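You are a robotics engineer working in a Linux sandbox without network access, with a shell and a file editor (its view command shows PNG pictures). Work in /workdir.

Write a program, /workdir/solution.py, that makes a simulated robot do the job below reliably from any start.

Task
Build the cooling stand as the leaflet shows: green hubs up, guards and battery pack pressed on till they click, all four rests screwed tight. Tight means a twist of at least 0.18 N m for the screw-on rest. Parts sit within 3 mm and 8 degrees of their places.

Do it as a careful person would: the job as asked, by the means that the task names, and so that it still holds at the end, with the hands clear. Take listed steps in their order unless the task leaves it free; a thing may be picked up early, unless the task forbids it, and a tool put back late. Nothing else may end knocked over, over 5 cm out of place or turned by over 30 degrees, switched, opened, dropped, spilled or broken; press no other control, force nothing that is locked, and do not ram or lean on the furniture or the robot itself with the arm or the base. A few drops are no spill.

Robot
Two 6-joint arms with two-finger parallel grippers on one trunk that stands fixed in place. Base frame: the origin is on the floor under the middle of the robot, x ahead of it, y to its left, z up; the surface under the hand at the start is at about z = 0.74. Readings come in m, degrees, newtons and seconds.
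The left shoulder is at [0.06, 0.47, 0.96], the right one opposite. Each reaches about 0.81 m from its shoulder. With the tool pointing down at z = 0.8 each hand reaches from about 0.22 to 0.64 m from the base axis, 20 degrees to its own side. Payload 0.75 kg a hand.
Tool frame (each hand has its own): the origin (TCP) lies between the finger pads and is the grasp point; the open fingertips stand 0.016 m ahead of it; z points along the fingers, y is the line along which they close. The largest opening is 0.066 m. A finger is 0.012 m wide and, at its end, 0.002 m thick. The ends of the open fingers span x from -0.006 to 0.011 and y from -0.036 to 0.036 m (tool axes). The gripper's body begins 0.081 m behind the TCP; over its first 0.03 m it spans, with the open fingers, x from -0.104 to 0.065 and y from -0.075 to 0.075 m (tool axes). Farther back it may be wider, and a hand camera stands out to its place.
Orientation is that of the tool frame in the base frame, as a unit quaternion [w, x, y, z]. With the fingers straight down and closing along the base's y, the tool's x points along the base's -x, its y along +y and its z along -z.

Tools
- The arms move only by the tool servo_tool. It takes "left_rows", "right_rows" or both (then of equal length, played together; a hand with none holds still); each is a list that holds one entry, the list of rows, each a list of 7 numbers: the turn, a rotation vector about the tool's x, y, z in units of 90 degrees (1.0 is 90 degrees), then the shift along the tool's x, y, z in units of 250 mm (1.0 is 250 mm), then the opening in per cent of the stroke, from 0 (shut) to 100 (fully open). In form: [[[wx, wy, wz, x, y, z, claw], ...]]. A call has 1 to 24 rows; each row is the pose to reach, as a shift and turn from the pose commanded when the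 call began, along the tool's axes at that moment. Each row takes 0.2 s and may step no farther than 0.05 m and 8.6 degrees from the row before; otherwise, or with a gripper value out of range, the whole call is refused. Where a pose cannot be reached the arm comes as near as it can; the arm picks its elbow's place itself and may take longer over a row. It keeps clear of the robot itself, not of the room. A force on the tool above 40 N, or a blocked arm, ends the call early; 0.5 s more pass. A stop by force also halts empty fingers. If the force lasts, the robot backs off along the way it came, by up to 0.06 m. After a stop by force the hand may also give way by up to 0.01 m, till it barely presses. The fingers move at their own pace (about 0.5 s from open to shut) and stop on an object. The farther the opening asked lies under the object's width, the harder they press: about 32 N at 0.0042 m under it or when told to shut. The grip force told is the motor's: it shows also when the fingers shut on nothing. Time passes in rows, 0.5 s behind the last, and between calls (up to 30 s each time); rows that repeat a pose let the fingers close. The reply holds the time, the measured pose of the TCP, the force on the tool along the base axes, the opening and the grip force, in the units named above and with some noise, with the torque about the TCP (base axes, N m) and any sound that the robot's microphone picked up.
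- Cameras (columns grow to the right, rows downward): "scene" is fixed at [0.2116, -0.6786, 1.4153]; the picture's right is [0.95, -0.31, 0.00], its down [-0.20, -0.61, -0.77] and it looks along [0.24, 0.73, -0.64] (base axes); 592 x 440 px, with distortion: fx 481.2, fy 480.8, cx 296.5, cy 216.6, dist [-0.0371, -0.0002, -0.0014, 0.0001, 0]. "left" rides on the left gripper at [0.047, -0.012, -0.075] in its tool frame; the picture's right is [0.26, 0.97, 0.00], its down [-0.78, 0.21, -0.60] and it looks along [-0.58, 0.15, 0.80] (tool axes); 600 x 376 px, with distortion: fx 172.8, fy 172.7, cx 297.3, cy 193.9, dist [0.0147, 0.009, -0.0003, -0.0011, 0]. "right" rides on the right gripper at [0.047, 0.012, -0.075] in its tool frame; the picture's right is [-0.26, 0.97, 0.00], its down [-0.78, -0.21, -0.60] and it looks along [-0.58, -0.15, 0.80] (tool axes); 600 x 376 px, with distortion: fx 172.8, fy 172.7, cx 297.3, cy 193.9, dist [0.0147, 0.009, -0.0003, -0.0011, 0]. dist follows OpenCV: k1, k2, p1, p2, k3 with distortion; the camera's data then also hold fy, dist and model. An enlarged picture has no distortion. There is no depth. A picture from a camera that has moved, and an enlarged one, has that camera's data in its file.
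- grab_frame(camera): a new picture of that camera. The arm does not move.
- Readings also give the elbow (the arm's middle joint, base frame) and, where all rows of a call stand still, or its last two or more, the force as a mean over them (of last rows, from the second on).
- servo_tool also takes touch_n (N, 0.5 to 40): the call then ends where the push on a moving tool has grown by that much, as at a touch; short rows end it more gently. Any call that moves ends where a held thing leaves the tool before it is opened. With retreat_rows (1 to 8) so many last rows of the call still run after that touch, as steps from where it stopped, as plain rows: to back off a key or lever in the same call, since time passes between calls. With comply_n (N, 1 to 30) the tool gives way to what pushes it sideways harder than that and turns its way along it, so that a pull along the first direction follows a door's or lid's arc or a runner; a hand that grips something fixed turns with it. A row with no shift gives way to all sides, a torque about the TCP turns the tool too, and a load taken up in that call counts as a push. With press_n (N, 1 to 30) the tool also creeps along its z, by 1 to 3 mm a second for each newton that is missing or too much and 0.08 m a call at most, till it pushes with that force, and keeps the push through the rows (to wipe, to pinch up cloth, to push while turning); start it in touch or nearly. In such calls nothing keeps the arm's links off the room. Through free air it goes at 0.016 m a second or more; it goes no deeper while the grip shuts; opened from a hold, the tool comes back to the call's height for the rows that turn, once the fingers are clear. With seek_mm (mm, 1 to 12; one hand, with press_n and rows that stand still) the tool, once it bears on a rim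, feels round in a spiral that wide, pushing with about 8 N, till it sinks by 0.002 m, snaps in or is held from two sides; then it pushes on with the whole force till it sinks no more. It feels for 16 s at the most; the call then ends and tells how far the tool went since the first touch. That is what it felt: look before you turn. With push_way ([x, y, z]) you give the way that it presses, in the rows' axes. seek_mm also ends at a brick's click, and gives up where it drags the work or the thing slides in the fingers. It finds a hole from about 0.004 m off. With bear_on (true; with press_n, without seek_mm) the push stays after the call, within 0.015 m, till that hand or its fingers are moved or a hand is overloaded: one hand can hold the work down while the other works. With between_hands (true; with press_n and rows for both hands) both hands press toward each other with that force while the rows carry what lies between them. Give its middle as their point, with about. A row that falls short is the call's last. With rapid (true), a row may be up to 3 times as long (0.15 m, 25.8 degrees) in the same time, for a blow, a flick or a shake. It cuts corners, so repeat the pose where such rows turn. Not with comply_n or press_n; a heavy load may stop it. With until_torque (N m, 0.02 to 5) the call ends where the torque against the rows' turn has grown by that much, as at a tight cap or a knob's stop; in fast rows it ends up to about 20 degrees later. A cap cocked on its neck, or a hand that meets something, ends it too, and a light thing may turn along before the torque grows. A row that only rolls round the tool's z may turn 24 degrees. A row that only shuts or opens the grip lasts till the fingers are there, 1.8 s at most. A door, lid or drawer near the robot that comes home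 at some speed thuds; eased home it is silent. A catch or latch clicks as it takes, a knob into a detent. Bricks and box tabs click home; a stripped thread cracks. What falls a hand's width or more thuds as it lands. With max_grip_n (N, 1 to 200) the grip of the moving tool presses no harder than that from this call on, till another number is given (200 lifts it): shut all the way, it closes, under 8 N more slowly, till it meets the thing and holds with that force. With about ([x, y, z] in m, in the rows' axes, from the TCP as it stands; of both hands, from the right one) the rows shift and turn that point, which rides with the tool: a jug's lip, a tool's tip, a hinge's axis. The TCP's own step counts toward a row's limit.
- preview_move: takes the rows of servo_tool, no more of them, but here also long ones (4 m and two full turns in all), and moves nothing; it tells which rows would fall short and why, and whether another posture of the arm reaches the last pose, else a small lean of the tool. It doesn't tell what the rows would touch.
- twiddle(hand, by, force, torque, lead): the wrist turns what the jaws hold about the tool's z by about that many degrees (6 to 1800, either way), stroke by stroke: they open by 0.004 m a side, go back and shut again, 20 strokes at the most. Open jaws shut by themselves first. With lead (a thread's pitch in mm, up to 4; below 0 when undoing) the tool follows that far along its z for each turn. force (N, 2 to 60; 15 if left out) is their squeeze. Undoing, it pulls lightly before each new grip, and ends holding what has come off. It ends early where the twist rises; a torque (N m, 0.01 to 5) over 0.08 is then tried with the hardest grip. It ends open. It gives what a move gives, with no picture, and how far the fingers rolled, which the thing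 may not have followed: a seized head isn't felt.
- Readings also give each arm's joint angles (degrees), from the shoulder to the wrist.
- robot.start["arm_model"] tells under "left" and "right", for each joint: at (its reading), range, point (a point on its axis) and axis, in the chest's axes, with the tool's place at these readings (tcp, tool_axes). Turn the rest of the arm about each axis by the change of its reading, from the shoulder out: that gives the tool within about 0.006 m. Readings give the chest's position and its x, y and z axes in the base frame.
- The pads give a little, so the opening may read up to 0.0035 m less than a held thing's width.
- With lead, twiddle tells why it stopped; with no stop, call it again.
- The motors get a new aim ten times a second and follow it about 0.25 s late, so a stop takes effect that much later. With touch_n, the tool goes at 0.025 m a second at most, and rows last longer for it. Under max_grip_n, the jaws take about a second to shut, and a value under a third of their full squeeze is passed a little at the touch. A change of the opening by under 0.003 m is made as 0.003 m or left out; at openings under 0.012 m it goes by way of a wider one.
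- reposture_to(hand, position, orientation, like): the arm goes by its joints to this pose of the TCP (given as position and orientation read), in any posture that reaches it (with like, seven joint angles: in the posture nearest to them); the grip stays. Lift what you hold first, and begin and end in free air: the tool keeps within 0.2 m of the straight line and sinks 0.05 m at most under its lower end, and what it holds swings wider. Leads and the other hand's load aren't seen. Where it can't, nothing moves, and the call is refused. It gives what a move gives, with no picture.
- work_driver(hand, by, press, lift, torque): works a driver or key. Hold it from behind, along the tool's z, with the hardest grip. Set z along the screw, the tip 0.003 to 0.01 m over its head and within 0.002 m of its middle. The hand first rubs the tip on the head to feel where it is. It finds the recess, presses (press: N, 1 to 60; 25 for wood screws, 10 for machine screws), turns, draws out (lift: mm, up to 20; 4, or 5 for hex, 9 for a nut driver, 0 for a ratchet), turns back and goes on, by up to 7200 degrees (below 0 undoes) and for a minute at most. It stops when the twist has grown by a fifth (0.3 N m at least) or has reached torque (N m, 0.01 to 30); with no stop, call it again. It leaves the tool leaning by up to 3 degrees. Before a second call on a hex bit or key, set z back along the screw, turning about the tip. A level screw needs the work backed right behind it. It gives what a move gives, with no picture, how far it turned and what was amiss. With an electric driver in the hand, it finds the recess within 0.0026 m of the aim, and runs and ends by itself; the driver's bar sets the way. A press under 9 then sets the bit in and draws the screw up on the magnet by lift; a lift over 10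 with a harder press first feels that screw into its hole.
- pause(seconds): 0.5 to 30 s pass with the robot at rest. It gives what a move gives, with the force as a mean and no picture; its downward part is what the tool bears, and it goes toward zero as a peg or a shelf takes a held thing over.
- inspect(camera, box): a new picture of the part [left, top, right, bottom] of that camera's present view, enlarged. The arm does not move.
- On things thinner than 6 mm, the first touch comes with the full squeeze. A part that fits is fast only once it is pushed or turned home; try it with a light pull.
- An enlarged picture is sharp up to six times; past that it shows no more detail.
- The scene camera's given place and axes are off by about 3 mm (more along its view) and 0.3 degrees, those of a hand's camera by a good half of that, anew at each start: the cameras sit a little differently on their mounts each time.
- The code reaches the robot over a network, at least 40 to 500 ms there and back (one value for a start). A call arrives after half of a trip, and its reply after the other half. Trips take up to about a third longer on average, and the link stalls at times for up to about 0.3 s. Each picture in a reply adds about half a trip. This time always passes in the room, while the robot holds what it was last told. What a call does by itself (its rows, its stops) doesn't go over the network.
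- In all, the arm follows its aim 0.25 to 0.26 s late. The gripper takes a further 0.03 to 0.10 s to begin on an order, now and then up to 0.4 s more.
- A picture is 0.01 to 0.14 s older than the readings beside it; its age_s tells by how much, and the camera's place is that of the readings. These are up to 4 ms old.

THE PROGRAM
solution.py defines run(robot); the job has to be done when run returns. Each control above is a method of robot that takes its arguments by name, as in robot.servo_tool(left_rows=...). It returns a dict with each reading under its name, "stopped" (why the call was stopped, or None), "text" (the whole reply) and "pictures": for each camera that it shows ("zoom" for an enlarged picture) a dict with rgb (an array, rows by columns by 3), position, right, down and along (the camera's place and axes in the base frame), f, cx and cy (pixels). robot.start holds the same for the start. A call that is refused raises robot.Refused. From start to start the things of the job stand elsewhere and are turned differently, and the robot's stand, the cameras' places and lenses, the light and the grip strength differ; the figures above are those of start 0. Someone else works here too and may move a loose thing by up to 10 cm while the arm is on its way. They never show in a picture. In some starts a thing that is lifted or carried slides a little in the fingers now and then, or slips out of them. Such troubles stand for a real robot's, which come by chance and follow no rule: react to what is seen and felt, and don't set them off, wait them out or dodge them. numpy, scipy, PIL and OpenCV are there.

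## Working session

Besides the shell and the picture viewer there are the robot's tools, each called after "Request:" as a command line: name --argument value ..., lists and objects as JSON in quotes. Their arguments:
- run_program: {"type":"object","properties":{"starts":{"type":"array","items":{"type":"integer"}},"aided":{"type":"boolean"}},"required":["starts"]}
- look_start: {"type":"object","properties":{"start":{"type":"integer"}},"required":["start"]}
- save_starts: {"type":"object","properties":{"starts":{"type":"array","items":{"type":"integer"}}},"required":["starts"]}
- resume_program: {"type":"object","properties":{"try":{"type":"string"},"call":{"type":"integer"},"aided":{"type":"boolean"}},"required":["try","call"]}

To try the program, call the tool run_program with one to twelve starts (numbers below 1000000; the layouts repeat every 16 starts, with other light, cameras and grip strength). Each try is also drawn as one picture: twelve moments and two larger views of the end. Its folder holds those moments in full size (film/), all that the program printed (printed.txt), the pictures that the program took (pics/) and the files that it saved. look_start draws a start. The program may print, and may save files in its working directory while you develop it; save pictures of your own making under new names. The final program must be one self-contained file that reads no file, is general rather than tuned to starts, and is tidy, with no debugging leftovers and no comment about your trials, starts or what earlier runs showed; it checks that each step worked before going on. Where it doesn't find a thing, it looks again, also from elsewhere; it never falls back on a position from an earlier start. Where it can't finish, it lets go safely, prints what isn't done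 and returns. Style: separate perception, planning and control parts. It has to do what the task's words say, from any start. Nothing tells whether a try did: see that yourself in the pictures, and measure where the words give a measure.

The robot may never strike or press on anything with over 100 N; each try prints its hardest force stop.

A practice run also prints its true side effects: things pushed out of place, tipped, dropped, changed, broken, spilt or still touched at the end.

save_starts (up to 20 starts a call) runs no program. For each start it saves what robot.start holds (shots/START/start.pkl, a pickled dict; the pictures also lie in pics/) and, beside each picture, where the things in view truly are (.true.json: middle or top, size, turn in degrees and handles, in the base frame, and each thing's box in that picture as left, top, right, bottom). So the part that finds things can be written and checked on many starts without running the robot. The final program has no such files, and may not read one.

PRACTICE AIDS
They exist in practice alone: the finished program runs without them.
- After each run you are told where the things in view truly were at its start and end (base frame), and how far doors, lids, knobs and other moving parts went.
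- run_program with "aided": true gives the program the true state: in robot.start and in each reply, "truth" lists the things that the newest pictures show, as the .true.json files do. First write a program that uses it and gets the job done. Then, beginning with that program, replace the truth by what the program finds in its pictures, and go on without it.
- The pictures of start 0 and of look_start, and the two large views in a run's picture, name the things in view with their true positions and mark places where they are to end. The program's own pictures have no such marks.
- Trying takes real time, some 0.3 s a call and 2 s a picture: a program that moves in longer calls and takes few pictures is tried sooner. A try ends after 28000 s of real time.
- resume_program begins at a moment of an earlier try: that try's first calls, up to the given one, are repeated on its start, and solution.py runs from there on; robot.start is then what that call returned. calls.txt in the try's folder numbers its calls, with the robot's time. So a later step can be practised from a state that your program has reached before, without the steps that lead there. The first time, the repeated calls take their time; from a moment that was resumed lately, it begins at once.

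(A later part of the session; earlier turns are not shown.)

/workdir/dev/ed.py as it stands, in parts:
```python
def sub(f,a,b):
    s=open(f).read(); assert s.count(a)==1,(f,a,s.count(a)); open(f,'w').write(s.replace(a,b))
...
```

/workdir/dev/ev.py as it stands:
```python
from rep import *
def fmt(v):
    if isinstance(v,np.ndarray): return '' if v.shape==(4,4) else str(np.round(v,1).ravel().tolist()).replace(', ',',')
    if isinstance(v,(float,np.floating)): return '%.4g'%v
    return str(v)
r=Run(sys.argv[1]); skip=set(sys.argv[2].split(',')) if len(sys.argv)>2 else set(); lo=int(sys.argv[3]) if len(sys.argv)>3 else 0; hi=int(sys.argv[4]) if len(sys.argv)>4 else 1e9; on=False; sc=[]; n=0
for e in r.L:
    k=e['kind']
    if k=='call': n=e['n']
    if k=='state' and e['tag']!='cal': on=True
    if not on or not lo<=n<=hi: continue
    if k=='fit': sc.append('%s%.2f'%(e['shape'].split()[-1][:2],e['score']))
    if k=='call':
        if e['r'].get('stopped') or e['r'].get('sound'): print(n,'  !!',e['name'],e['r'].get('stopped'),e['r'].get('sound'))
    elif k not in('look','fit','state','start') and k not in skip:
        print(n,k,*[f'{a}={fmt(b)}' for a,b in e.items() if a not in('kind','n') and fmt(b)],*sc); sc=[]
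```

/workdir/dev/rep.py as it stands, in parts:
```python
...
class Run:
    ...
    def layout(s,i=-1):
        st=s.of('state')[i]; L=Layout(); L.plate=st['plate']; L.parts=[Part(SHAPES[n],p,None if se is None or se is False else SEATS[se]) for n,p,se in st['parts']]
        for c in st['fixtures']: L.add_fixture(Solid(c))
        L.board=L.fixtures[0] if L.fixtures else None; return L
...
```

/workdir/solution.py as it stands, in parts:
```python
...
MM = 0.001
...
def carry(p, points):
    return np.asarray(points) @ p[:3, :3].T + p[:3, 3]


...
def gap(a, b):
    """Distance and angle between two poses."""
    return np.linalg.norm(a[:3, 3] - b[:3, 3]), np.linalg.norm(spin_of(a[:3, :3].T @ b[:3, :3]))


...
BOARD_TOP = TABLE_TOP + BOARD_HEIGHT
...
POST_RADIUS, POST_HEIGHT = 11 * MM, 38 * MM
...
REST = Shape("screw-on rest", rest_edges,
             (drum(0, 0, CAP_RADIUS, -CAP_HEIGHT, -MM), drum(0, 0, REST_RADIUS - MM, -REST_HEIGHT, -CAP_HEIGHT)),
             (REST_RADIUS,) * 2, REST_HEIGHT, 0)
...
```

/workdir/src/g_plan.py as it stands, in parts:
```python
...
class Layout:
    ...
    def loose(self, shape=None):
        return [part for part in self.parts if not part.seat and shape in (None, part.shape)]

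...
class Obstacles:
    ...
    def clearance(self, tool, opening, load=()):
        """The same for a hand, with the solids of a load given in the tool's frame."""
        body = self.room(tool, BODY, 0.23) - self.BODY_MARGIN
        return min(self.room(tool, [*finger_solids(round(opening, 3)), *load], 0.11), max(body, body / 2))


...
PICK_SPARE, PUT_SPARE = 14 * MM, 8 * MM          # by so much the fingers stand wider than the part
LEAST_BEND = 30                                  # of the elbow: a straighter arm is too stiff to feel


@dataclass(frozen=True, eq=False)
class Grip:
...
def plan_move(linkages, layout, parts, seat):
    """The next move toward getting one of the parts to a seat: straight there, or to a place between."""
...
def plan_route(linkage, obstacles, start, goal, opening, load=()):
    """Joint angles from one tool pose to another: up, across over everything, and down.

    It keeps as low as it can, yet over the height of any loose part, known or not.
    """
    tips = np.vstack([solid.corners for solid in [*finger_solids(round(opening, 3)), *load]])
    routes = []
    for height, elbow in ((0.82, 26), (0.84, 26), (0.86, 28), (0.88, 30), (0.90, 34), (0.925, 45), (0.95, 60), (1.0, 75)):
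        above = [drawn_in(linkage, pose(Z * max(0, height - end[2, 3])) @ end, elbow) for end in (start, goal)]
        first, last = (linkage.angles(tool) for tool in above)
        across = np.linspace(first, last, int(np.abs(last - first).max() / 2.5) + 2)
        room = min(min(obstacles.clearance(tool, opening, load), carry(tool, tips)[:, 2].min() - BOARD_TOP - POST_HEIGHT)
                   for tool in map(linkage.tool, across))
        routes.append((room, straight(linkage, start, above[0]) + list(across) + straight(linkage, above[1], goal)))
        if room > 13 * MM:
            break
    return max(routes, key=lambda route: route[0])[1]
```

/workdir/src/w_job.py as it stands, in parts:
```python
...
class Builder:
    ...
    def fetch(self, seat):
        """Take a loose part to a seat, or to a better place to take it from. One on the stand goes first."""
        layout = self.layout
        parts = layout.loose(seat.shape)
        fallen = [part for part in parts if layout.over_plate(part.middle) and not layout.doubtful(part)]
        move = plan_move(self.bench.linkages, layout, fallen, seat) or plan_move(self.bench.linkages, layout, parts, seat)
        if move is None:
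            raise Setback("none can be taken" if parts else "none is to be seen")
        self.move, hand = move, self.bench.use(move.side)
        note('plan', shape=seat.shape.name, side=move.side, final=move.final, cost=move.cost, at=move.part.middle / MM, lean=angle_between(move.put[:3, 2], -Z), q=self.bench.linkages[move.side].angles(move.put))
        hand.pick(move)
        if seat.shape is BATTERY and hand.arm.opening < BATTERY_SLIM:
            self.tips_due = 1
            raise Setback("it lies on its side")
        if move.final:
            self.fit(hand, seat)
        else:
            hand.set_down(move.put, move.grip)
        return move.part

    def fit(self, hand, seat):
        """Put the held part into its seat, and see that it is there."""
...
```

```bash
cd /workdir && cat src/b_shapes.py src/c_fit.py
```

```text
# ======================================================================================
# Shapes of the things
# ======================================================================================

# How the colour just inside an edge differs from that just outside, as weights of log(R, G, B).
ANY = (0.0, 0.0, 0.0)
BRIGHT = (0.33, 0.33, 0.33)
DARK = (-0.33, -0.33, -0.33)
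GREEN = (-1.0, 2.0, -1.0)
NOT_GREEN = (1.0, -2.0, 1.0)
BLUE = (-1.0, 0.0, 1.0)
NOT_BLUE = (1.0, 0.0, -1.0)
YELLOW = (0.5, 0.5, -1.0)
ORANGE = (1.0, -0.6, -0.4)
NOT_ORANGE = (-1.0, 0.6, 0.4)
PALE = (1.3, -0.8, 0.0)

# An edge is a table with one row for each of its points.
POINT, ALONG, OUTWARD, COLOUR, WEIGHT, GAIN = slice(0, 3), slice(3, 6), slice(6, 9), slice(9, 12), 12, 13


def edge(points, along, outward, colour, weight):
    table = np.ones((len(points), 14))
    table[:, POINT], table[:, ALONG], table[:, OUTWARD] = points, along, outward
    table[:, COLOUR], table[:, WEIGHT] = colour, weight
    return table


def faint(*tables):
    """Edges for which half the usual contrast will do."""
    table = np.vstack(tables)
    table[:, GAIN] = 2
    return table


def line(a, b, outward, colour, step=2 * MM, weight=1.0):
    a, b = np.asarray(a, float), np.asarray(b, float)
    count = max(2, round(np.linalg.norm(b - a) / step))
    shares = (np.arange(count)[:, None] + 0.5) / count
    return edge(a + shares * (b - a), unit(b - a), outward, colour, weight)


def circle(centre, radius, colour, count=32, weight=1.0):
    outward = compass(np.arange(count) * 360.0 / count + 5)
    return edge(centre + outward * radius, np.cross(Z, outward), outward, colour, weight)


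def facing(table, eye, toward=True):
    """The rows of an edge whose outward side is turned toward the eye, or else away from it."""
    return table[(((eye - table[:, POINT]) * table[:, OUTWARD]).sum(axis=1) > 0) == toward]


def rectangle(x0, x1, y0, y1, z, colour, step=2 * MM, weight=1.0):
    corners = [(x0, y0, z), (x1, y0, z), (x1, y1, z), (x0, y1, z)]
    return np.vstack([line(corners[i], corners[(i + 1) % 4], out, colour, step, weight)
                      for i, out in enumerate((-Y, X, Y, -X))])


def flanks(x, y, radius, bottom, top, eye, colour, step=2 * MM, weight=1.0):
    """The two outlines of an upright cylinder as the eye sees them."""
    to_eye = eye - (x, y, eye[2])
    half = np.degrees(np.arccos(min(1.0, radius / max(np.linalg.norm(to_eye), 1e-9))))
    sides = compass(heading(to_eye) + np.array([half, -half]))
    return np.vstack([line(out * radius + (x, y, bottom), out * radius + (x, y, top), out, colour,
                           step, weight) for out in sides])


def block_outline(half_x, half_y, height, eye, colour, weight=1.0):
    """Edges of a block under z = 0: its outline, and the rim of its top where a side shows."""
    def rim(z, tint, share):
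        return rectangle(-half_x, half_x, -half_y, half_y, z, tint, 2.5 * MM, weight * share)
    return np.vstack([facing(rim(0, colour, 1.0), eye, False), facing(rim(0, ANY, 0.6), eye),
                      facing(rim(-height, colour, 0.6), eye)])


# The plate's frame: the origin in the middle of its top, x from the battery holder to the fans.
TABLE_TOP, BOARD_HEIGHT, PLATE_HEIGHT = 0.74, 12 * MM, 16 * MM
BOARD_TOP = TABLE_TOP + BOARD_HEIGHT
PLATE_TOP = BOARD_TOP + PLATE_HEIGHT
PLATE_HALF = np.array([75, 155]) * MM
BAYS = np.array([(24, 78, 0), (24, 0, 0), (24, -78, 0)]) * MM
BAY_RADIUS = 21.8 * MM
PINS = np.array([bay + np.array([-way, way, 0]) * 20 * MM for bay in BAYS for way in (1, -1)])
PIN_RADIUS, PIN_HEIGHT = 1.8 * MM, 29.2 * MM
STUDS = np.array([(56, -136, 0), (56, 136, 0), (-56, -136, 0), (-56, 136, 0)]) * MM
STUD_RADIUS, STUD_HEIGHT = 2.8 * MM, 48.1 * MM
HOLDER = np.array([-45, 0, 0]) * MM
HOLDER_HALF, HOLDER_WALL, HOLDER_HEIGHT = np.array([14.4, 31.25]) * MM, 2.75 * MM, 6.4 * MM


def plate_edges(eye):
    def frame(centre, half, z, colour, step, weight=1.0):
        return rectangle(centre[0] - half[0], centre[0] + half[0], -half[1], half[1], z, colour, step * MM, weight)

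    edges = [facing(frame(Z, PLATE_HALF, 0, NOT_GREEN, 5), eye, False),
             facing(frame(Z, PLATE_HALF, 0, ANY, 5, 0.5), eye),
             facing(frame(HOLDER, HOLDER_HALF, 0, DARK, 3), eye),
             facing(frame(HOLDER, HOLDER_HALF, HOLDER_HEIGHT, BRIGHT, 3), eye),
             facing(frame(HOLDER, HOLDER_HALF - HOLDER_WALL, 0, BRIGHT, 3), eye, False),
             facing(frame(HOLDER, HOLDER_HALF - HOLDER_WALL, HOLDER_HEIGHT, DARK, 3), eye, False)]
    for bay in BAYS:
        edges += [facing(circle(bay, BAY_RADIUS, GREEN), eye), facing(circle(bay, BAY_RADIUS, DARK), eye, False)]
    for x, y, _ in PINS:
        edges += [flanks(x, y, PIN_RADIUS, 2 * MM, PIN_HEIGHT - 3 * MM, eye, YELLOW),
                  circle((x, y, PIN_HEIGHT), 1.1 * MM, BRIGHT, 6, 0.6)]
    for x, y, _ in STUDS:
        edges += [flanks(x, y, STUD_RADIUS, 2 * MM, STUD_HEIGHT - 2 * MM, eye, ANY, 3 * MM),
                  circle((x, y, STUD_HEIGHT), 2 * MM, BRIGHT, 8)]
    return np.vstack(edges)


# A part's frame: the origin in the middle of its top, z up.
SQUARE_HALF = 24.85 * MM
FILTER_HEIGHT, FAN_HEIGHT, GUARD_HEIGHT = 8.7 * MM, 15 * MM, 8.7 * MM
POST_RADIUS, POST_HEIGHT = 11 * MM, 38 * MM
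REST_RADIUS, REST_HEIGHT = 15 * MM, 17 * MM
THREAD_PITCH = 1 * MM
SNUG_TWIST = 0.14           # N m as read at the wrist; a rest that runs free takes less
TIGHT_TWIST = 0.26          # the 0.18 N m that is asked for, the wrist's friction, and some to spare
CAP_RADIUS, CAP_HEIGHT = 13.5 * MM, 4 * MM
BATTERY_HALF, BATTERY_HEIGHT = np.array([11, 28]) * MM, 21 * MM
BATTERY_SLIM = 20.45 * MM   # the fingers read less than this across its height, and more across its width


def corner_holes():
    return np.vstack([circle((x, y, 0), 2.5 * MM, DARK, 10)
                      for x, y in itertools.product((-20 * MM, 20 * MM), repeat=2)])


def filter_edges(eye):
    return np.vstack([block_outline(SQUARE_HALF, SQUARE_HALF, FILTER_HEIGHT, eye, BLUE),
                      corner_holes(), circle((0, 0, 0), 21.1 * MM, NOT_BLUE, 40)])


def fan_edges(eye):
    return np.vstack([block_outline(SQUARE_HALF, SQUARE_HALF, FAN_HEIGHT, eye, ANY),
                      corner_holes(), circle((0, 0, 0), 23.7 * MM, ANY, 32, 0.6),
                      circle((0, 0, 0), 8.4 * MM, GREEN, 32)])


def guard_edges(eye):
    rings = [facing(circle((0, 0, 0), r * MM, BRIGHT, 24, 0.6), eye, False) for r in (5.4, 10.2, 14.8, 19.4)]
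    return np.vstack([block_outline(SQUARE_HALF, SQUARE_HALF, GUARD_HEIGHT, eye, BRIGHT),
                      corner_holes(), circle((0, 0, 0), 23.4 * MM, DARK, 36), *rings])


def bore(z, way):
    """The bevelled mouth of a post's bore, in an end that faces that way along z."""
    return np.vstack([circle((0, 0, z), 4.07 * MM, DARK, 16, 0.6),
                      circle((0, 0, z - way * 0.8 * MM), 3.3 * MM, DARK, 16, 0.6)])


def post_edges(eye):
    """The post is a mirror, so that each of its faces may look like what is round it."""
    rim = POST_RADIUS - 0.7 * MM
    sides = flanks(0, 0, POST_RADIUS, MM - POST_HEIGHT, -2 * MM, eye, ANY, 3 * MM, 0.5)
    foot = facing(circle((0, 0, -POST_HEIGHT), POST_RADIUS, ANY, 24, 0.4), eye)
    if eye[2] > 0.2 * np.linalg.norm(eye):
        return faint(sides, foot, circle((0, 0, 0), rim, PALE, 18), circle((0, 0, 0), rim, ANY, 19), bore(0, 1))
    return faint(sides, foot, facing(circle((0, 0, 0), rim, ANY, 36), eye))


def lying_post_edges(eye, up):
    """A lying post has a bright streak from end to end, where it mirrors the room and not the table."""
    edges = [faint(flanks(0, 0, POST_RADIUS, MM - POST_HEIGHT, -MM, eye, BRIGHT, 3 * MM, 0.5))]
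    for z, way in ((0, 1), (-POST_HEIGHT, -1)):
        arc, to_eye = circle((0, 0, z - way * 0.5 * MM), POST_RADIUS - 0.2 * MM, BRIGHT, 72), unit(eye - Z * z)
        shown = arc[:, OUTWARD] @ to_eye
        arc = arc[(shown > 0.2) & ((2 * shown[:, None] * arc[:, OUTWARD] - to_eye) @ up > 0.35)]
        arc[:, OUTWARD] = Z * way
        edges += [arc] + [bore(z, way)] * bool(to_eye[2] * way > 0.3)
    return np.vstack(edges)


def rest_edges(eye):
    return np.vstack([facing(circle((0, 0, -1.2 * MM), CAP_RADIUS, DARK, 40), eye, False),
                      facing(circle((0, 0, 0), 12 * MM, BRIGHT, 40, 0.5), eye),
                      facing(circle((0, 0, -CAP_HEIGHT - 0.4 * MM), CAP_RADIUS, NOT_ORANGE, 40), eye),
                      flanks(0, 0, REST_RADIUS, MM - REST_HEIGHT, -CAP_HEIGHT - MM, eye, ORANGE, 1.5 * MM, 0.5),
                      facing(circle((0, 0, -REST_HEIGHT), 14.5 * MM, ORANGE, 30, 0.5), eye)])


def battery_edges(eye):
    """A bar with rounded edges: a yellow sleeve between two black caps."""
    (half, end), sleeve, round_off = BATTERY_HALF, 23.9 * MM, 1.2 * MM
    outward = compass(np.arange(3.75, 360, 7.5))[:, [0, 2, 1]]
    section = (np.sign(outward) * [half - round_off, 0, BATTERY_HEIGHT / 2 - round_off]
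               + outward * round_off - Z * BATTERY_HEIGHT / 2)
    front = ((eye - section) * outward).sum(axis=1) > 0
    edges = [line(section[i] - Y * (sleeve - MM), section[i] + Y * (sleeve - MM), outward[i], YELLOW)
             for i in np.flatnonzero(front != np.roll(front, 1))]
    for way, normal in itertools.product((Y, -Y), (X, Z, -X, -Z)):
        middle = normal * [half, 0, BATTERY_HEIGHT / 2] - Z * BATTERY_HEIGHT / 2
        across = np.cross(normal, Y) * 8.3 * MM
        side_shows, end_shows = (eye - middle) @ normal > 0, eye @ way > end
        if side_shows:
            edges.append(line(middle + way * sleeve - across, middle + way * sleeve + across, way, YELLOW))
        if side_shows != end_shows:
            corner = middle + way * end - (way + normal) * 0.35 * MM
            edges.append(line(corner - across, corner + across, normal if end_shows else way, ANY, weight=0.5))
    return np.vstack(edges)


@dataclass(frozen=True, eq=False)
class Shape:
    name: str
    edges: callable
    solids: tuple
    half: tuple             # of its extent along x and y
    height: float
    period: float           # the least turn about z that leaves it the same; 0 if it is round
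    lying_edges: callable = None

    def edges_seen(self, eye, up):
        return self.lying_edges(eye, up) if self.lying_edges and abs(up[2]) < 0.5 else self.edges(eye)

    @property
    def middle(self):
        return -Z * self.height / 2

    @cached_property
    def wire(self):
        return np.vstack([solid.wire(4 * MM) for solid in self.solids])

    @cached_property
    def symmetries(self):
        """Motions that leave it as it is."""
        turns = [turn(Z * angle) for angle in np.arange(0, 360, self.period or 15)]
        return turns + [turn(X * 180, self.middle) @ each for each in turns if self is POST]


def block(name, edges, half, height, period, extras=()):
    return Shape(name, edges, (box((-half[0], -half[1], -height), (half[0], half[1], 0)), *extras),
                 tuple(half), height, period)


PLATE = block("plate", plate_edges, PLATE_HALF, 6 * MM, 360,
              [drum(x, y, PIN_RADIUS, 0, PIN_HEIGHT - 2 * MM) for x, y, _ in PINS]
              + [drum(x, y, STUD_RADIUS, 0, STUD_HEIGHT - MM) for x, y, _ in STUDS])
FILTER = block("dust filter", filter_edges, [SQUARE_HALF] * 2, FILTER_HEIGHT, 90)
FAN = block("fan", fan_edges, [SQUARE_HALF] * 2, FAN_HEIGHT, 90)
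GUARD = block("finger guard", guard_edges, [SQUARE_HALF] * 2, GUARD_HEIGHT, 90)
BATTERY = Shape("battery pack", battery_edges,
                (box(np.r_[0.8 * MM - BATTERY_HALF, 0.8 * MM - BATTERY_HEIGHT], np.r_[BATTERY_HALF, 0] - 0.8 * MM),),
                tuple(BATTERY_HALF), BATTERY_HEIGHT, 180)
POST = Shape("spacer post", post_edges, (drum(0, 0, POST_RADIUS, -POST_HEIGHT, 0),),
             (POST_RADIUS,) * 2, POST_HEIGHT, 0, lying_post_edges)
REST = Shape("screw-on rest", rest_edges,
             (drum(0, 0, CAP_RADIUS, -CAP_HEIGHT, -MM), drum(0, 0, REST_RADIUS - MM, -REST_HEIGHT, -CAP_HEIGHT)),
             (REST_RADIUS,) * 2, REST_HEIGHT, 0)


def assembly(parts):
    """The plate's shape with some parts on it, each given as its shape and its place on the plate."""
    def edges(eye):
        tables = [plate_edges(eye)]
        for shape, place in parts:
            table = shape.edges(carry(inverse(place), eye))
            for columns in (POINT, ALONG, OUTWARD):
                table[:, columns] = table[:, columns] @ place[:3, :3].T
            table[:, POINT] += place[:3, 3]
            table[:, WEIGHT] *= 0.4
            tables.append(table)
        return np.vstack(tables)

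    solids = [solid.at(place) for shape, place in parts for solid in shape.solids]
    return replace(PLATE, edges=edges, solids=(*PLATE.solids, *solids))


# A finger in the tool's frame, with its inner face at y = 0.
FINGER = (Solid(np.array([(x, y, z) for x, thick, z in ((-1.5, 2, 16), (8.2, 2, 16), (21, 18, -37), (-14, 18, -37))
                          for y in (0, thick)]) * MM),
          Solid(np.array([(x, y, z) for y in (0, 25) for x, z in (
              (21, -37), (28.5, -47), (29, -55), (20, -72), (-18, -72), (-18, -55), (-14, -37))]) * MM))
# The gripper's rail, the bracket on its one side and the hand's camera on the other.
BODY = tuple(box(np.multiply(low, MM), np.multiply(high, MM)) for low, high in (
    ((-40, -75, -190), (40, 75, -81)), ((-108, -28, -170), (-40, 28, -81)), ((28, -32, -100), (68, 32, -66))))

FINGERTIP, PAD_HALF_WIDTH, WIDEST = np.array([3.35, 0, 16]) * MM, 4.85 * MM, 66 * MM
SIGHT = unit([-47, 0, 85])               # from the hand's camera to what the fingers hold


@cache
def finger_solids(opening):
    sides = pose((0, opening / 2, 0)), pose((0, -opening / 2, 0), np.diag([1.0, -1.0, 1.0]))
    return [Solid(carry(side, part.corners), part.planes @ np.linalg.inv(side)) for side in sides for part in FINGER]


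# ======================================================================================
# Perception: pictures, and fitting a shape's edges to them
# ======================================================================================

class View:
    """An undistorted picture, the pose of its camera, and the bodies that stand in the way."""

    def __init__(self, picture, camera=None, screens=(), gains=1.0):
        self.rgb = cv2.GaussianBlur(np.float32(picture["rgb"] * gains), (0, 0), 0.7)
        self.f = float(picture["f"])
        self.centre = np.array([picture["cx"], picture["cy"]], float)
        self.size = np.array(self.rgb.shape[1::-1])
        self.camera = camera_pose(picture) if camera is None else camera
        self.screens = list(screens)          # in the camera's frame
        self.tones = {}

    def tone(self, blur):
        """The log colours, smoothed over so many pixels."""
        blur = round(blur)
        if blur not in self.tones:
            self.tones[blur] = logs(cv2.GaussianBlur(self.rgb, (0, 0), blur * 0.5))
        return self.tones[blur]

    def pixels(self, points):
        """Pixels of points that are given in the camera's frame."""
        return self.centre + self.f * points[..., :2] / np.maximum(points[..., 2:], 1e-3)

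    def project(self, points):
        return self.pixels(carry(inverse(self.camera), points))

    def ray(self, pixel):
        return unit(self.camera[:3, :3] @ np.append((pixel - self.centre) / self.f, 1.0))

    def on_level(self, pixel, z):
        ray = self.ray(pixel)
        return self.camera[:3, 3] + ray * (z - self.camera[2, 3]) / min(ray[2], -1e-3)

    def inside(self, pixels, margin=3):
        return ((pixels >= margin) & (pixels < self.size - margin)).all(axis=-1)

    def sample(self, pixels, image=None):
        pixels = np.asarray(pixels, np.float32)
        return cv2.remap(self.rgb if image is None else image, pixels[..., 0], pixels[..., 1],
                         cv2.INTER_LINEAR, borderMode=cv2.BORDER_REPLICATE)

    def shows(self, points, others=()):
        """Which points (base frame) are in the picture and hidden neither by a screen nor by others."""
        to_camera = inverse(self.camera)
        points = carry(to_camera, points)
        seen = self.inside(self.pixels(points)) & (points[:, 2] > 0.02)
        for solid in self.screens:
            seen &= ~solid.hides(points, 0.6 * MM)
        for solid in others:
            seen &= ~solid.at(to_camera).hides(points, 0.8 * MM)
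        return seen

    def visible_edges(self, shape, place, others=()):
        """The rows of a shape's edge table that should show if it lies at the given place."""
        in_camera = inverse(self.camera) @ place
        table = shape.edges_seen(inverse(in_camera)[:3, 3], place[2, :3])
        table = table[self.shows(carry(place, table[:, POINT]), others)]
        points = carry(in_camera, table[:, POINT])
        seen = np.ones(len(table), bool)
        for solid in shape.solids:
            seen &= ~solid.at(in_camera).hides(points, -0.7 * MM)
        return table[seen]

    def share_shown(self, shape, place, others=()):
        """How much of a shape's edges is in plain sight."""
        table = shape.edges_seen(carry(inverse(place), self.camera[:3, 3]), place[2, :3])
        return np.average(self.shows(carry(place, table[:, POINT]), others), weights=table[:, WEIGHT])

    def trace(self, table, in_camera):
        """Pixels and outward normals of an edge table at one pose, or at a stack of poses."""
        rotation = np.swapaxes(in_camera[..., :3, :3], -1, -2)
        points = table[:, POINT] @ rotation + in_camera[..., None, :3, 3]
        pixels = self.pixels(points)
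        along = unit(self.pixels(points + 0.1 * MM * table[:, ALONG] @ rotation) - pixels)
        outward = self.pixels(points + 0.1 * MM * table[:, OUTWARD] @ rotation) - pixels
        normals = along[..., ::-1] * [1, -1]
        return pixels, normals * np.where((normals * outward).sum(axis=-1, keepdims=True) < 0, -1, 1)


def camera_pose(picture):
    axes = np.array([picture["right"], picture["down"], picture["along"]], float).T
    u, _, vt = np.linalg.svd(axes)
    return pose(picture["position"], u @ vt)


def logs(rgb):
    return np.log(rgb + 12.0)


def contrast(inner, outer, table):
    """How well the step between two log colours agrees with the one an edge table expects: 0 to 1."""
    step, colour = inner - outer, table[..., COLOUR]
    expected = np.abs(colour).sum(axis=-1) > 0
    amount = np.where(expected, (step * colour).sum(axis=-1), 0.45 * np.linalg.norm(step, axis=-1))
    return np.clip((amount * table[..., GAIN] - 0.03) / 0.15, 0.0, 1.0)


def edge_candidates(view, pixels, normals, table, reach, keep=4):
    """Offsets along each normal at which the picture has an edge, and how well each suits."""
    side = 3
    steps = np.arange(-reach - side, reach + side + 1)
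    track = pixels[:, None] + steps[:, None] * normals[:, None]
    along = normals[:, None, ::-1] * [1, -1]
    profile = sum(view.sample(track + k * along) for k in (-1, 0, 1)) / 3
    slope = np.linalg.norm(profile[:, 2:] - profile[:, :-2], axis=2)
    before, here, after = (slope[:, side - 1 + k:slope.shape[1] - side + 1 + k] for k in (-1, 0, 1))
    tone = logs(profile)
    suits = contrast(tone[:, :-2 * side], tone[:, 2 * side:], table[:, None])
    suits *= (here >= before) & (here > after) & (here > 2.5)
    offsets = steps[side:-side] + 0.5 * (before - after) / np.minimum(before - 2 * here + after, -1e-6)
    rank = suits * here ** 0.5
    best = np.argsort(-rank, axis=1)[:, :keep]
    rank = np.take_along_axis(rank, best, 1)
    suits = np.take_along_axis(suits, best, 1) * (0.4 + 0.6 * rank / np.maximum(rank[:, :1], 1e-6))
    return np.take_along_axis(np.clip(offsets, -reach - 1, reach + 1), best, 1), suits


@dataclass
class Fit:
    place: np.ndarray       # pose in the base frame
    score: float = 0.0      # share of the expected edges that were found
    count: float = 0.0      # edge points that were expected


def best_of(*fits):
    return max(fits, key=lambda fit: fit.score)


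def fit_shape(view, shape, guess, leeway, reach=8, others=(), pivot=None, start=None):
    """Move a shape till its edges lie on those of the picture, from up to reach pixels away.

    leeway tells how far the guess may be off: sideways and along the shape's z in mm, in tilt and
    about its z in degrees, the turns taken about the pivot. start is where the search begins.
    """
    pivot = shape.middle if pivot is None else pivot
    scale = np.repeat([*np.multiply(leeway[:2], MM), *np.radians(leeway[2:])], [2, 1, 2, 1])
    to_camera = inverse(view.camera)
    place = guess if start is None else start
    for span in sorted({reach, max(3, reach // 2), 3}, reverse=True):
        table = view.visible_edges(shape, place, others)
        if len(table) < 12:
            return Fit(place)
        pixels, normals = view.trace(table, to_camera @ place)
        offsets, suits = edge_candidates(view, pixels, normals, table, span)
        for width in np.geomspace(span * 0.7, max(0.8, span * 0.2), 5):
            in_camera = to_camera @ place
            points = carry(in_camera, table[:, POINT])
            misses = offsets - ((view.pixels(points) - pixels) * normals).sum(axis=1)[:, None]
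            belief = suits * np.exp(-0.5 * (misses / width) ** 2)
            pick = belief.argmax(axis=1)[:, None]
            miss = np.take_along_axis(misses, pick, 1)[:, 0]
            weight = np.take_along_axis(belief, pick, 1)[:, 0] * table[:, WEIGHT]
            pull = np.c_[normals, -(normals * points[:, :2]).sum(axis=1) / points[:, 2]]
            pull = (pull * view.f / points[:, 2:]) @ in_camera[:3, :3]
            jacobian = np.c_[pull, np.cross(table[:, POINT] - pivot, pull)] * scale
            drift = inverse(guess) @ place
            drift = np.r_[carry(drift, pivot) - pivot, np.radians(spin_of(drift))] / scale
            trust = weight / (1.0 + width) ** 2
            normal = jacobian.T @ (jacobian * trust[:, None]) + np.eye(6)
            step = np.linalg.solve(normal, jacobian.T @ (trust * miss) - drift) * scale
            place = place @ pose(step[:3]) @ turn(np.degrees(step[3:]), pivot)
    found = (suits * np.exp(-0.5 * (misses / 1.3) ** 2)).max(axis=1)
    return Fit(place, float(found @ table[:, WEIGHT] / table[:, WEIGHT].sum()), table[:, WEIGHT].sum())


def search_shape(view, shape, guesses, leeway, radius, others=(), pivot=None, tries=3):
    """Like fit_shape, for one of several guesses that may be off by the radius across the view."""
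    eye, axes = view.camera[:3, 3], view.camera[:3, :3]
    step = max(radius / 8, 1.5 * MM)
    shifts = np.arange(-round(radius / step), round(radius / step) + 1) * step
    shifts = np.array(list(itertools.product(shifts, shifts))) @ axes[:, :2].T
    starts = []
    for guess in guesses:
        table = view.visible_edges(shape, guess, others)
        if len(table) < 12:
            continue
        table = table[::max(1, len(table) // 120)]
        depth = (carry(guess, table[:, POINT].mean(axis=0)) - eye) @ axes[:, 2]
        blur = np.clip(view.f * step / depth, 2, 12)
        places = np.tile(guess, (len(shifts), 1, 1))
        places[:, :3, 3] += shifts
        pixels, normals = view.trace(table, inverse(view.camera) @ places)
        inner, outer = (0.6 * view.sample(pixels + k * blur * normals, view.tone(blur)) for k in (-1, 1))
        scores = (contrast(inner, outer, table) * view.inside(pixels)) @ table[:, WEIGHT]
        for _ in range(-(-tries // len(guesses))):
            best = scores.argmax()
            starts.append((scores[best] / (table[:, WEIGHT].sum() + 5), guess, places[best], int(3 * blur)))
            scores[np.linalg.norm(shifts - shifts[best], axis=1) < 2.5 * step] = -1
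    best = Fit(guesses[0])
    for _, guess, start, reach in sorted(starts, key=lambda entry: -entry[0])[:tries]:
        best = best_of(best, fit_shape(view, shape, guess, leeway, reach, others, pivot, start))
        if best.score > 0.85:
            break
    return best
```

View /workdir/runs/034_start23/film.png

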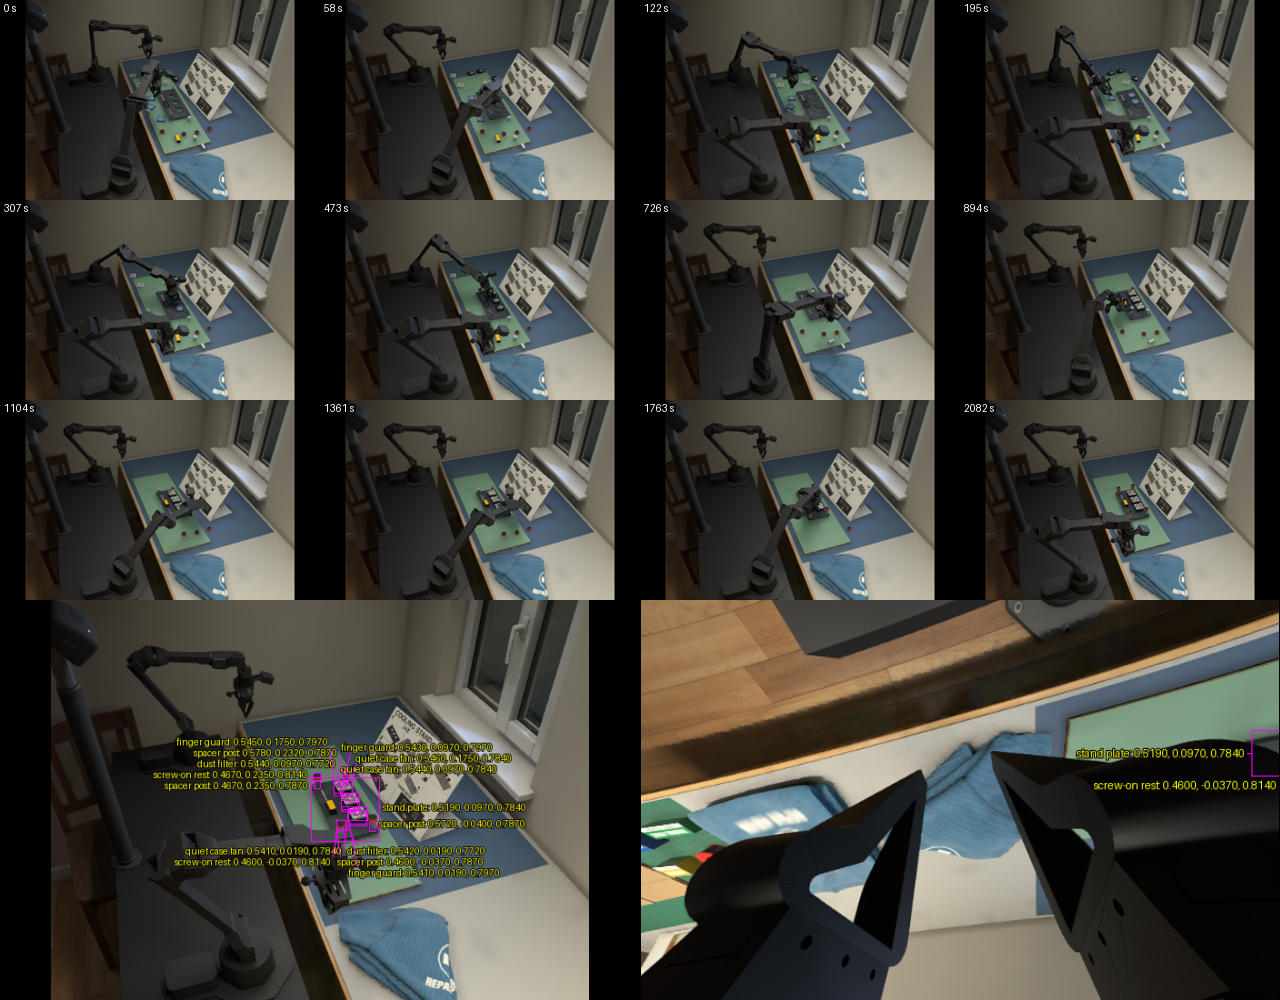

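```bash
cd /workdir/dev && python3 ev.py 034_start23 zzz 295 350 | cut -c1-220; echo; python3 ev.py 034_start19 zzz 268 300 | cut -c1-220
```

```text
296 miss err=[1.2,-2.2,4.5,1.1,-2.3,5.0] tilt=[-0.1,-0.6,0.0] f=[1.3,-1.1,4.7] gu0.74 pl0.76
296 probe below=0.1353 miss=2.526
298 miss err=[0.7,-2.2,13.6,0.9,-2.0,14.4] tilt=[-0.6,-0.6,0.0] f=[4.0,-4.1,-6.2] gu0.74 pl0.81
300 miss err=[-0.4,-1.2,10.2,-0.3,-1.1,10.6] tilt=[-0.4,-0.2,0.0] f=[-6.3,3.6,2.1] gu0.74 pl0.77
302 miss err=[-0.1,-0.8,10.5,0.1,-0.6,10.8] tilt=[-0.2,-0.1,0.0] f=[-6.7,3.9,1.6] gu0.74 pl0.78
304 miss err=[1.4,-0.5,3.0,1.4,-0.5,3.9] tilt=[-0.5,-0.7,0.0] f=[-3.7,0.9,8.9] gu0.74 pl0.75
304 probe below=1.456 miss=1.482
306 miss err=[1.1,-0.9,3.8,1.5,-0.6,4.2] tilt=[-0.4,-0.2,0.0] f=[-8.3,5.9,1.3] gu0.74 pl0.77
306 probe below=0.8524 miss=1.574
308 miss err=[-0.5,-0.3,9.5,-0.4,-0.2,9.5] tilt=[-0.0,0.1,0.0] f=[9.1,-6.3,-6.0] gu0.74 pl0.77
310 miss err=[0.1,-2.2,4.5,-0.2,-2.5,5.0] tilt=[-0.2,-0.6,0.0] f=[-4.6,2.7,9.7] gu0.74 pl0.74
310 probe below=0.1339 miss=2.487
312 miss err=[-0.3,-2.4,4.7,-0.3,-2.4,5.0] tilt=[-0.3,-0.3,0.0] f=[-3.3,1.8,3.7] gu0.74 pl0.75
312 probe below=0.04404 miss=2.431
314 miss err=[-1.3,-0.6,9.1,-1.2,-0.5,9.0] tilt=[-0.0,0.2,0.0] f=[8.9,-6.3,-5.5] gu0.74 pl0.76
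316 miss err=[-0.6,-1.0,9.4,-0.6,-0.9,9.6] tilt=[-0.3,0.0,0.0] f=[-4.0,2.6,2.2] gu0.74 pl0.79
318 miss err=[0.2,-0.1,9.3,0.3,-0.0,9.6] tilt=[-0.3,-0.0,0.0] f=[-3.0,1.6,2.2] gu0.74 pl0.79
320 miss err=[0.9,-0.2,2.2,0.8,-0.3,2.8] tilt=[-0.2,-0.6,0.0] f=[-2.5,1.3,7.6] gu0.74 pl0.76
320 probe below=2.37 miss=0.9361
321 press F=8 f=[3.2,-1.6,17.0]
322 press F=12 f=[1.5,-1.4,22.0]
323 press F=15 f=[10.0,-5.4,27.0]
324 press F=18 f=[11.6,-9.5,34.5]
325 press F=20 f=[4.8,-1.4,38.5]
326 setback why=it did not click
334 plan shape=finger guard side=left final=True cost=0.7788 at=[576.9,360.4,756.4] lean=5 q=[-31.4,51.8,55.4,2.8,68.5,-32.1] gu0.74
341 picked opening=0.0489 err=[0.6,-0.4,-0.2] gu0.95 gu0.96
345 miss err=[-0.4,-0.3,21.7,-0.6,-0.5,21.8] tilt=[-0.2,0.0,0.0] f=[2.5,-1.3,3.3] gu0.68 gu0.86 pl0.80
347 miss err=[0.3,-0.5,9.1,0.2,-0.6,9.3] tilt=[-0.2,-0.1,0.0] f=[0.5,0.5,2.4] gu0.87 pl0.79
349 miss err=[0.9,-0.3,1.0,0.8,-0.4,1.3] tilt=[-0.2,-0.2,0.0] f=[-1.0,0.6,10.2] gu0.87 pl0.80
349 probe below=3.72 miss=0.9842
350 press F=8 f=[-3.9,2.5,17.0]

270 seated shape=finger guard score=0.9565 count=197.4 off=[0.1,0.1,-0.1] pl0.84 gu0.96
270 plan shape=finger guard side=left final=True cost=9.129 at=[703.2,358.5,744.4] lean=30 q=[-42.0,63.6,37.8,-25.6,60.2,-122.2]
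279 picked opening=0.049 err=[-1.1,-0.9,-0.5] gu0.95 gu0.96
281 setback why=it lies askew in the fingers gu0.94
290 plan shape=finger guard side=left final=True cost=6.896 at=[419.2,359.5,756.4] lean=35 q=[-40.8,60.8,45.5,-32.7,54.1,-115.4] gu0.94
296 picked opening=0.049 err=[-0.4,0.2,-0.5] gu0.97 gu0.97
```

```bash
cd /workdir && cat > mk.sh <<'EOF'
#!/bin/bash
# mk.sh            : builds the final solution.py (logging lines left out)
# mk.sh experiment : builds solution.py from the sources, the recorder and one experiment
cd /workdir
if [ -z "$1" ]; then cat src/*.py | grep -vE '^\s*(note|snapshot)\(' > solution.py; else cat src/*.py dev/rec.py dev/state.py dev/x_$1.py > solution.py; fi
python3 -m py_compile solution.py && wc -l solution.py
EOF
./mk.sh && awk 'length>120{print FILENAME": "FNR": "length": "$0}' solution.py; python3 -m pyflakes solution.py 2>&1 | head; grep -n "note\|snapshot" solution.py; cat dev/ed.py; cat dev/mock.py | head -80
```

```text
2090 solution.py
solution.py: 1293: 122:     for height, elbow in ((0.82, 26), (0.84, 26), (0.86, 28), (0.88, 30), (0.90, 34), (0.925, 45), (0.95, 60), (1.0, 75)):
solution.py: 1297: 121:         room = min(min(obstacles.clearance(tool, opening, load), carry(tool, tips)[:, 2].min() - BOARD_TOP - POST_HEIGHT)
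solution.py: 2011: 122:         move = plan_move(self.bench.linkages, layout, fallen, seat) or plan_move(self.bench.linkages, layout, parts, seat)
solution.py: 2046: 123:         if not hand.clicked and (fit.score < 0.35 or gap(fit.place, seat.place)[0] > (7.5 if shape is REST else 2.2) * MM):
python3.13: No module named pyflakes
def sub(f,a,b):
    s=open(f).read(); assert s.count(a)==1,(f,a,s.count(a)); open(f,'w').write(s.replace(a,b))
def between(f,a,b,new):
    s=open(f).read(); i=s.index(a); j=s.index(b,i) if b else len(s); open(f,'w').write(s[:i]+new+s[j:])
"""offline smoke test: ideal arm, fits return their guess"""
import sys,pickle,glob,time,numpy as np,random
G={}; exec(compile(open('../solution.py').read(),'solution.py','exec'),G); globals().update(G)
L=pickle.load(open(glob.glob('../runs/%s*'%sys.argv[1])[0]+'/log.pkl','rb')); st=[e for e in L if e['kind']=='state'][0]; start=L[0]['r']; fail=float(sys.argv[2]) if len(sys.argv)>2 else 0
class R:
    Refused=type('Refused',(Exception,),{})
    def __init__(s): s.start=dict(start); s.r={k:v for k,v in start.items() if k not in('truth','arm_model')}; s.n=0; s.last=s.r; s.rows=0
    def servo_tool(s,max_grip_n=None,rapid=False,**kw):
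        (k,(rows,)),=kw.items(); side=k[:-5]; h=b.hands[side]; a=h.arm; T=a.linkage.tool(a.aim); prev=np.eye(4); assert len(rows)<=24; s.rows+=len(rows)+3
        for r in rows:
            P=pose(np.array(r[3:6])*.25,spin(np.array(r[:3])*90)); d,an=gap(prev,P); prev=P
            if d>.05*(1+2*rapid) or an>8.6*(1+2*rapid): print('TOO LONG',d,an)
        q=a.linkage.angles(T@P); q=q-a.lead(q,np.zeros(6)); T=a.linkage.tool(q); m=-1 if side=='left' else 1
        s.r=dict(s.r,stopped=None,heard='snap' if sys._getframe(3).f_code.co_name=='bear' else ''); s.r[side+'_position']=T[:3,3]; s.r[side+'_orientation']=np.roll(Rotation.from_matrix(T[:3,:3]).as_quat(),1); s.r[side+'_joint angles']=np.insert(q*[m,1,1,m,1,m],2,0)
        s.r[side+'_opening']=r[6]*.000665 or (h.grip.width-.001); s.r[side+'_wrist_force']=np.zeros(3); s.r[side+'_torque']=-T[:3,2]*.3*(r[6]==0 and h.part is None and len(rows)<4); s.n+=1
        return s.r
    def inspect(s,camera,box):
        s.n+=1; s.rows+=1.5; return dict(pictures=dict(zoom=dict(rgb=np.zeros((376,600,3),np.uint8),f=300,cx=300,cy=188)))
sc=lambda:0.1 if random.random()<fail else .9
G['search_shape']=lambda v,s,g,*a,**k:Fit(g[0],sc(),100); G['fit_shape']=lambda v,s,g,*a,**k:Fit(g,sc(),100)
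G['find_held']=lambda v,s,g,*a,**k:Fit(g,sc(),100); G['find_stand']=lambda v,s,g:Fit(g,.9,100)
Arm.DRAG=Arm.DRAG*0+1e-3; Arm.LIFT_DRAG=Arm.SINK_DRAG=0
robot=R(); G['LOG'].append({}); b=restore(robot,st,{}); 
for p in b.layout.parts: p.place=b.layout.grounded(p.shape,p.place)
B=Builder(b); t=time.time()
try: B.build()
finally: print('done',len(B.done),'calls',robot.n,'robot s',robot.rows*.2,'cpu',time.time()-t)
for h in b.hands.values(): h.park()
```

```bash
cd /workdir && cat runs/034_start26/printed.txt | tail -20; tail -5 runs/034_start26/calls.txt | cut -c1-300; cd dev; python3 ev.py 034_start26 miss,probe 0 2000 | cut -c1-200 | tail -30; cat mkstate.py
```

```text
dust filter: stopped in row 24 (left hand): the held thing left the tool; the commanded pose is now the measured one
Traceback (most recent call last):
  File "solution.py", line 2157, in run
  File "solution.py", line 2168, in experiment
  File "solution.py", line 1966, in build
  File "solution.py", line 1992, in advance
  File "solution.py", line 2027, in fetch
  File "solution.py", line 1554, in pick
  File "solution.py", line 1500, in spot
TypeError: can't multiply sequence by non-int of type 'numpy.bool'
117 143.4 s servo_tool
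118 143.4 s inspect
119 143.9 s inspect
120 148.5 s servo_tool
121 148.6 s inspect
81 plan shape=dust filter side=left final=True cost=2.049 at=[364.6,85.2,756.4] lean=10 q=[-36.7,55.5,53.1,6.7,63.5,-39.5]
87 picked opening=0.0488 err=[-0.3,-1.0,-0.5] fi0.96 fi0.96
101 seated shape=dust filter score=0.973 count=135 off=[-0.3,0.0,0.2] fi0.92 fi0.96 pl0.92 fi0.97 pl0.90 fi0.97 pl0.91 fi0.97 pl0.92 pl0.90 fi0.97
101 plan shape=dust filter side=left final=True cost=4.831 at=[394.1,208.6,756.4] lean=25 q=[-46.6,59.2,49.4,21.9,55.7,123.3]
109 picked opening=0.0488 err=[-0.8,-0.2,-0.3] fi0.91 fi0.90
112   !! servo_tool stopped in row 24 (left hand): the held thing left the tool; the commanded pose is now the measured one None
112 setback why=stopped in row 24 (left hand): the held thing left the tool; the commanded pose is now the measured one fi0.93
119 plan shape=dust filter side=left final=True cost=4.995 at=[483.0,137.5,772.7] lean=25 q=[-46.6,59.2,49.4,21.9,55.7,123.3] fi0.95
from rep import *
import base64,zlib
r=Run(sys.argv[1]); sts=[s for s in r.of('state') if s['tag']==sys.argv[2]]; st=sts[int(sys.argv[3]) if len(sys.argv)>3 else -1]
start={k:v for k,v in r.start.items() if k in('arm_model','chest position')}
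open('state.py','w').write("\nimport base64,zlib\nSTATE=pickle.loads(zlib.decompress(base64.b64decode(%r)))\n"%base64.b64encode(zlib.compress(pickle.dumps((st,start)))))
print('resume at call',st['n'])
```

```bash
cd /workdir && cp -r src src_old4 && PYTHONPATH=dev python3 - <<'EOF'
from ed import *
sub('src/g_plan.py','''    for height, elbow in ((0.82, 26), (0.84, 26), (0.86, 28), (0.88, 30), (0.90, 34), (0.925, 45), (0.95, 60), (1.0, 75)):
''','''    for height, elbow in ROUTE_LEVELS:
''')
sub('src/g_plan.py','''        room = min(min(obstacles.clearance(tool, opening, load), carry(tool, tips)[:, 2].min() - BOARD_TOP - POST_HEIGHT)
                   for tool in map(linkage.tool, across))
''','''        room = min(min(obstacles.clearance(tool, opening, load), carry(tool, tips)[:, 2].min() - tallest)
                   for tool in map(linkage.tool, across))
''')
sub('src/g_plan.py','''    routes = []
''','''    routes, tallest = [], BOARD_TOP + POST_HEIGHT
''')
sub('src/g_plan.py','''LEAST_BEND = 30                                  # of the elbow: a straighter arm is too stiff to feel
''','''LEAST_BEND = 30                                  # of the elbow: a straighter arm is too stiff to feel
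# The heights at which a route may cross the table, each with the least bend of the elbow there.
ROUTE_LEVELS = ((0.82, 26), (0.84, 26), (0.86, 28), (0.88, 30), (0.90, 34), (0.925, 45), (0.95, 60), (1.0, 75))
''')
sub('src/w_job.py','''        layout = self.layout
        parts = layout.loose(seat.shape)
''','''        layout, linkages = self.layout, self.bench.linkages
        parts = layout.loose(seat.shape)
''')
sub('src/w_job.py','plan_move(self.bench.linkages, layout, fallen, seat) or plan_move(self.bench.linkages, layout, parts, seat)','plan_move(linkages, layout, fallen, seat) or plan_move(linkages, layout, parts, seat)')
sub('src/w_job.py','''        if not hand.clicked and (fit.score < 0.35 or gap(fit.place, seat.place)[0] > (7.5 if shape is REST else 2.2) * MM):
''','''        tolerance = 7.5 * MM if shape is REST else 2.2 * MM
        if not hand.clicked and (fit.score < 0.35 or gap(fit.place, seat.place)[0] > tolerance):
''')
EOF
./mk.sh && awk 'length>120' solution.py; ./mk.sh full
```

```text
2093 solution.py
2175 solution.py
```

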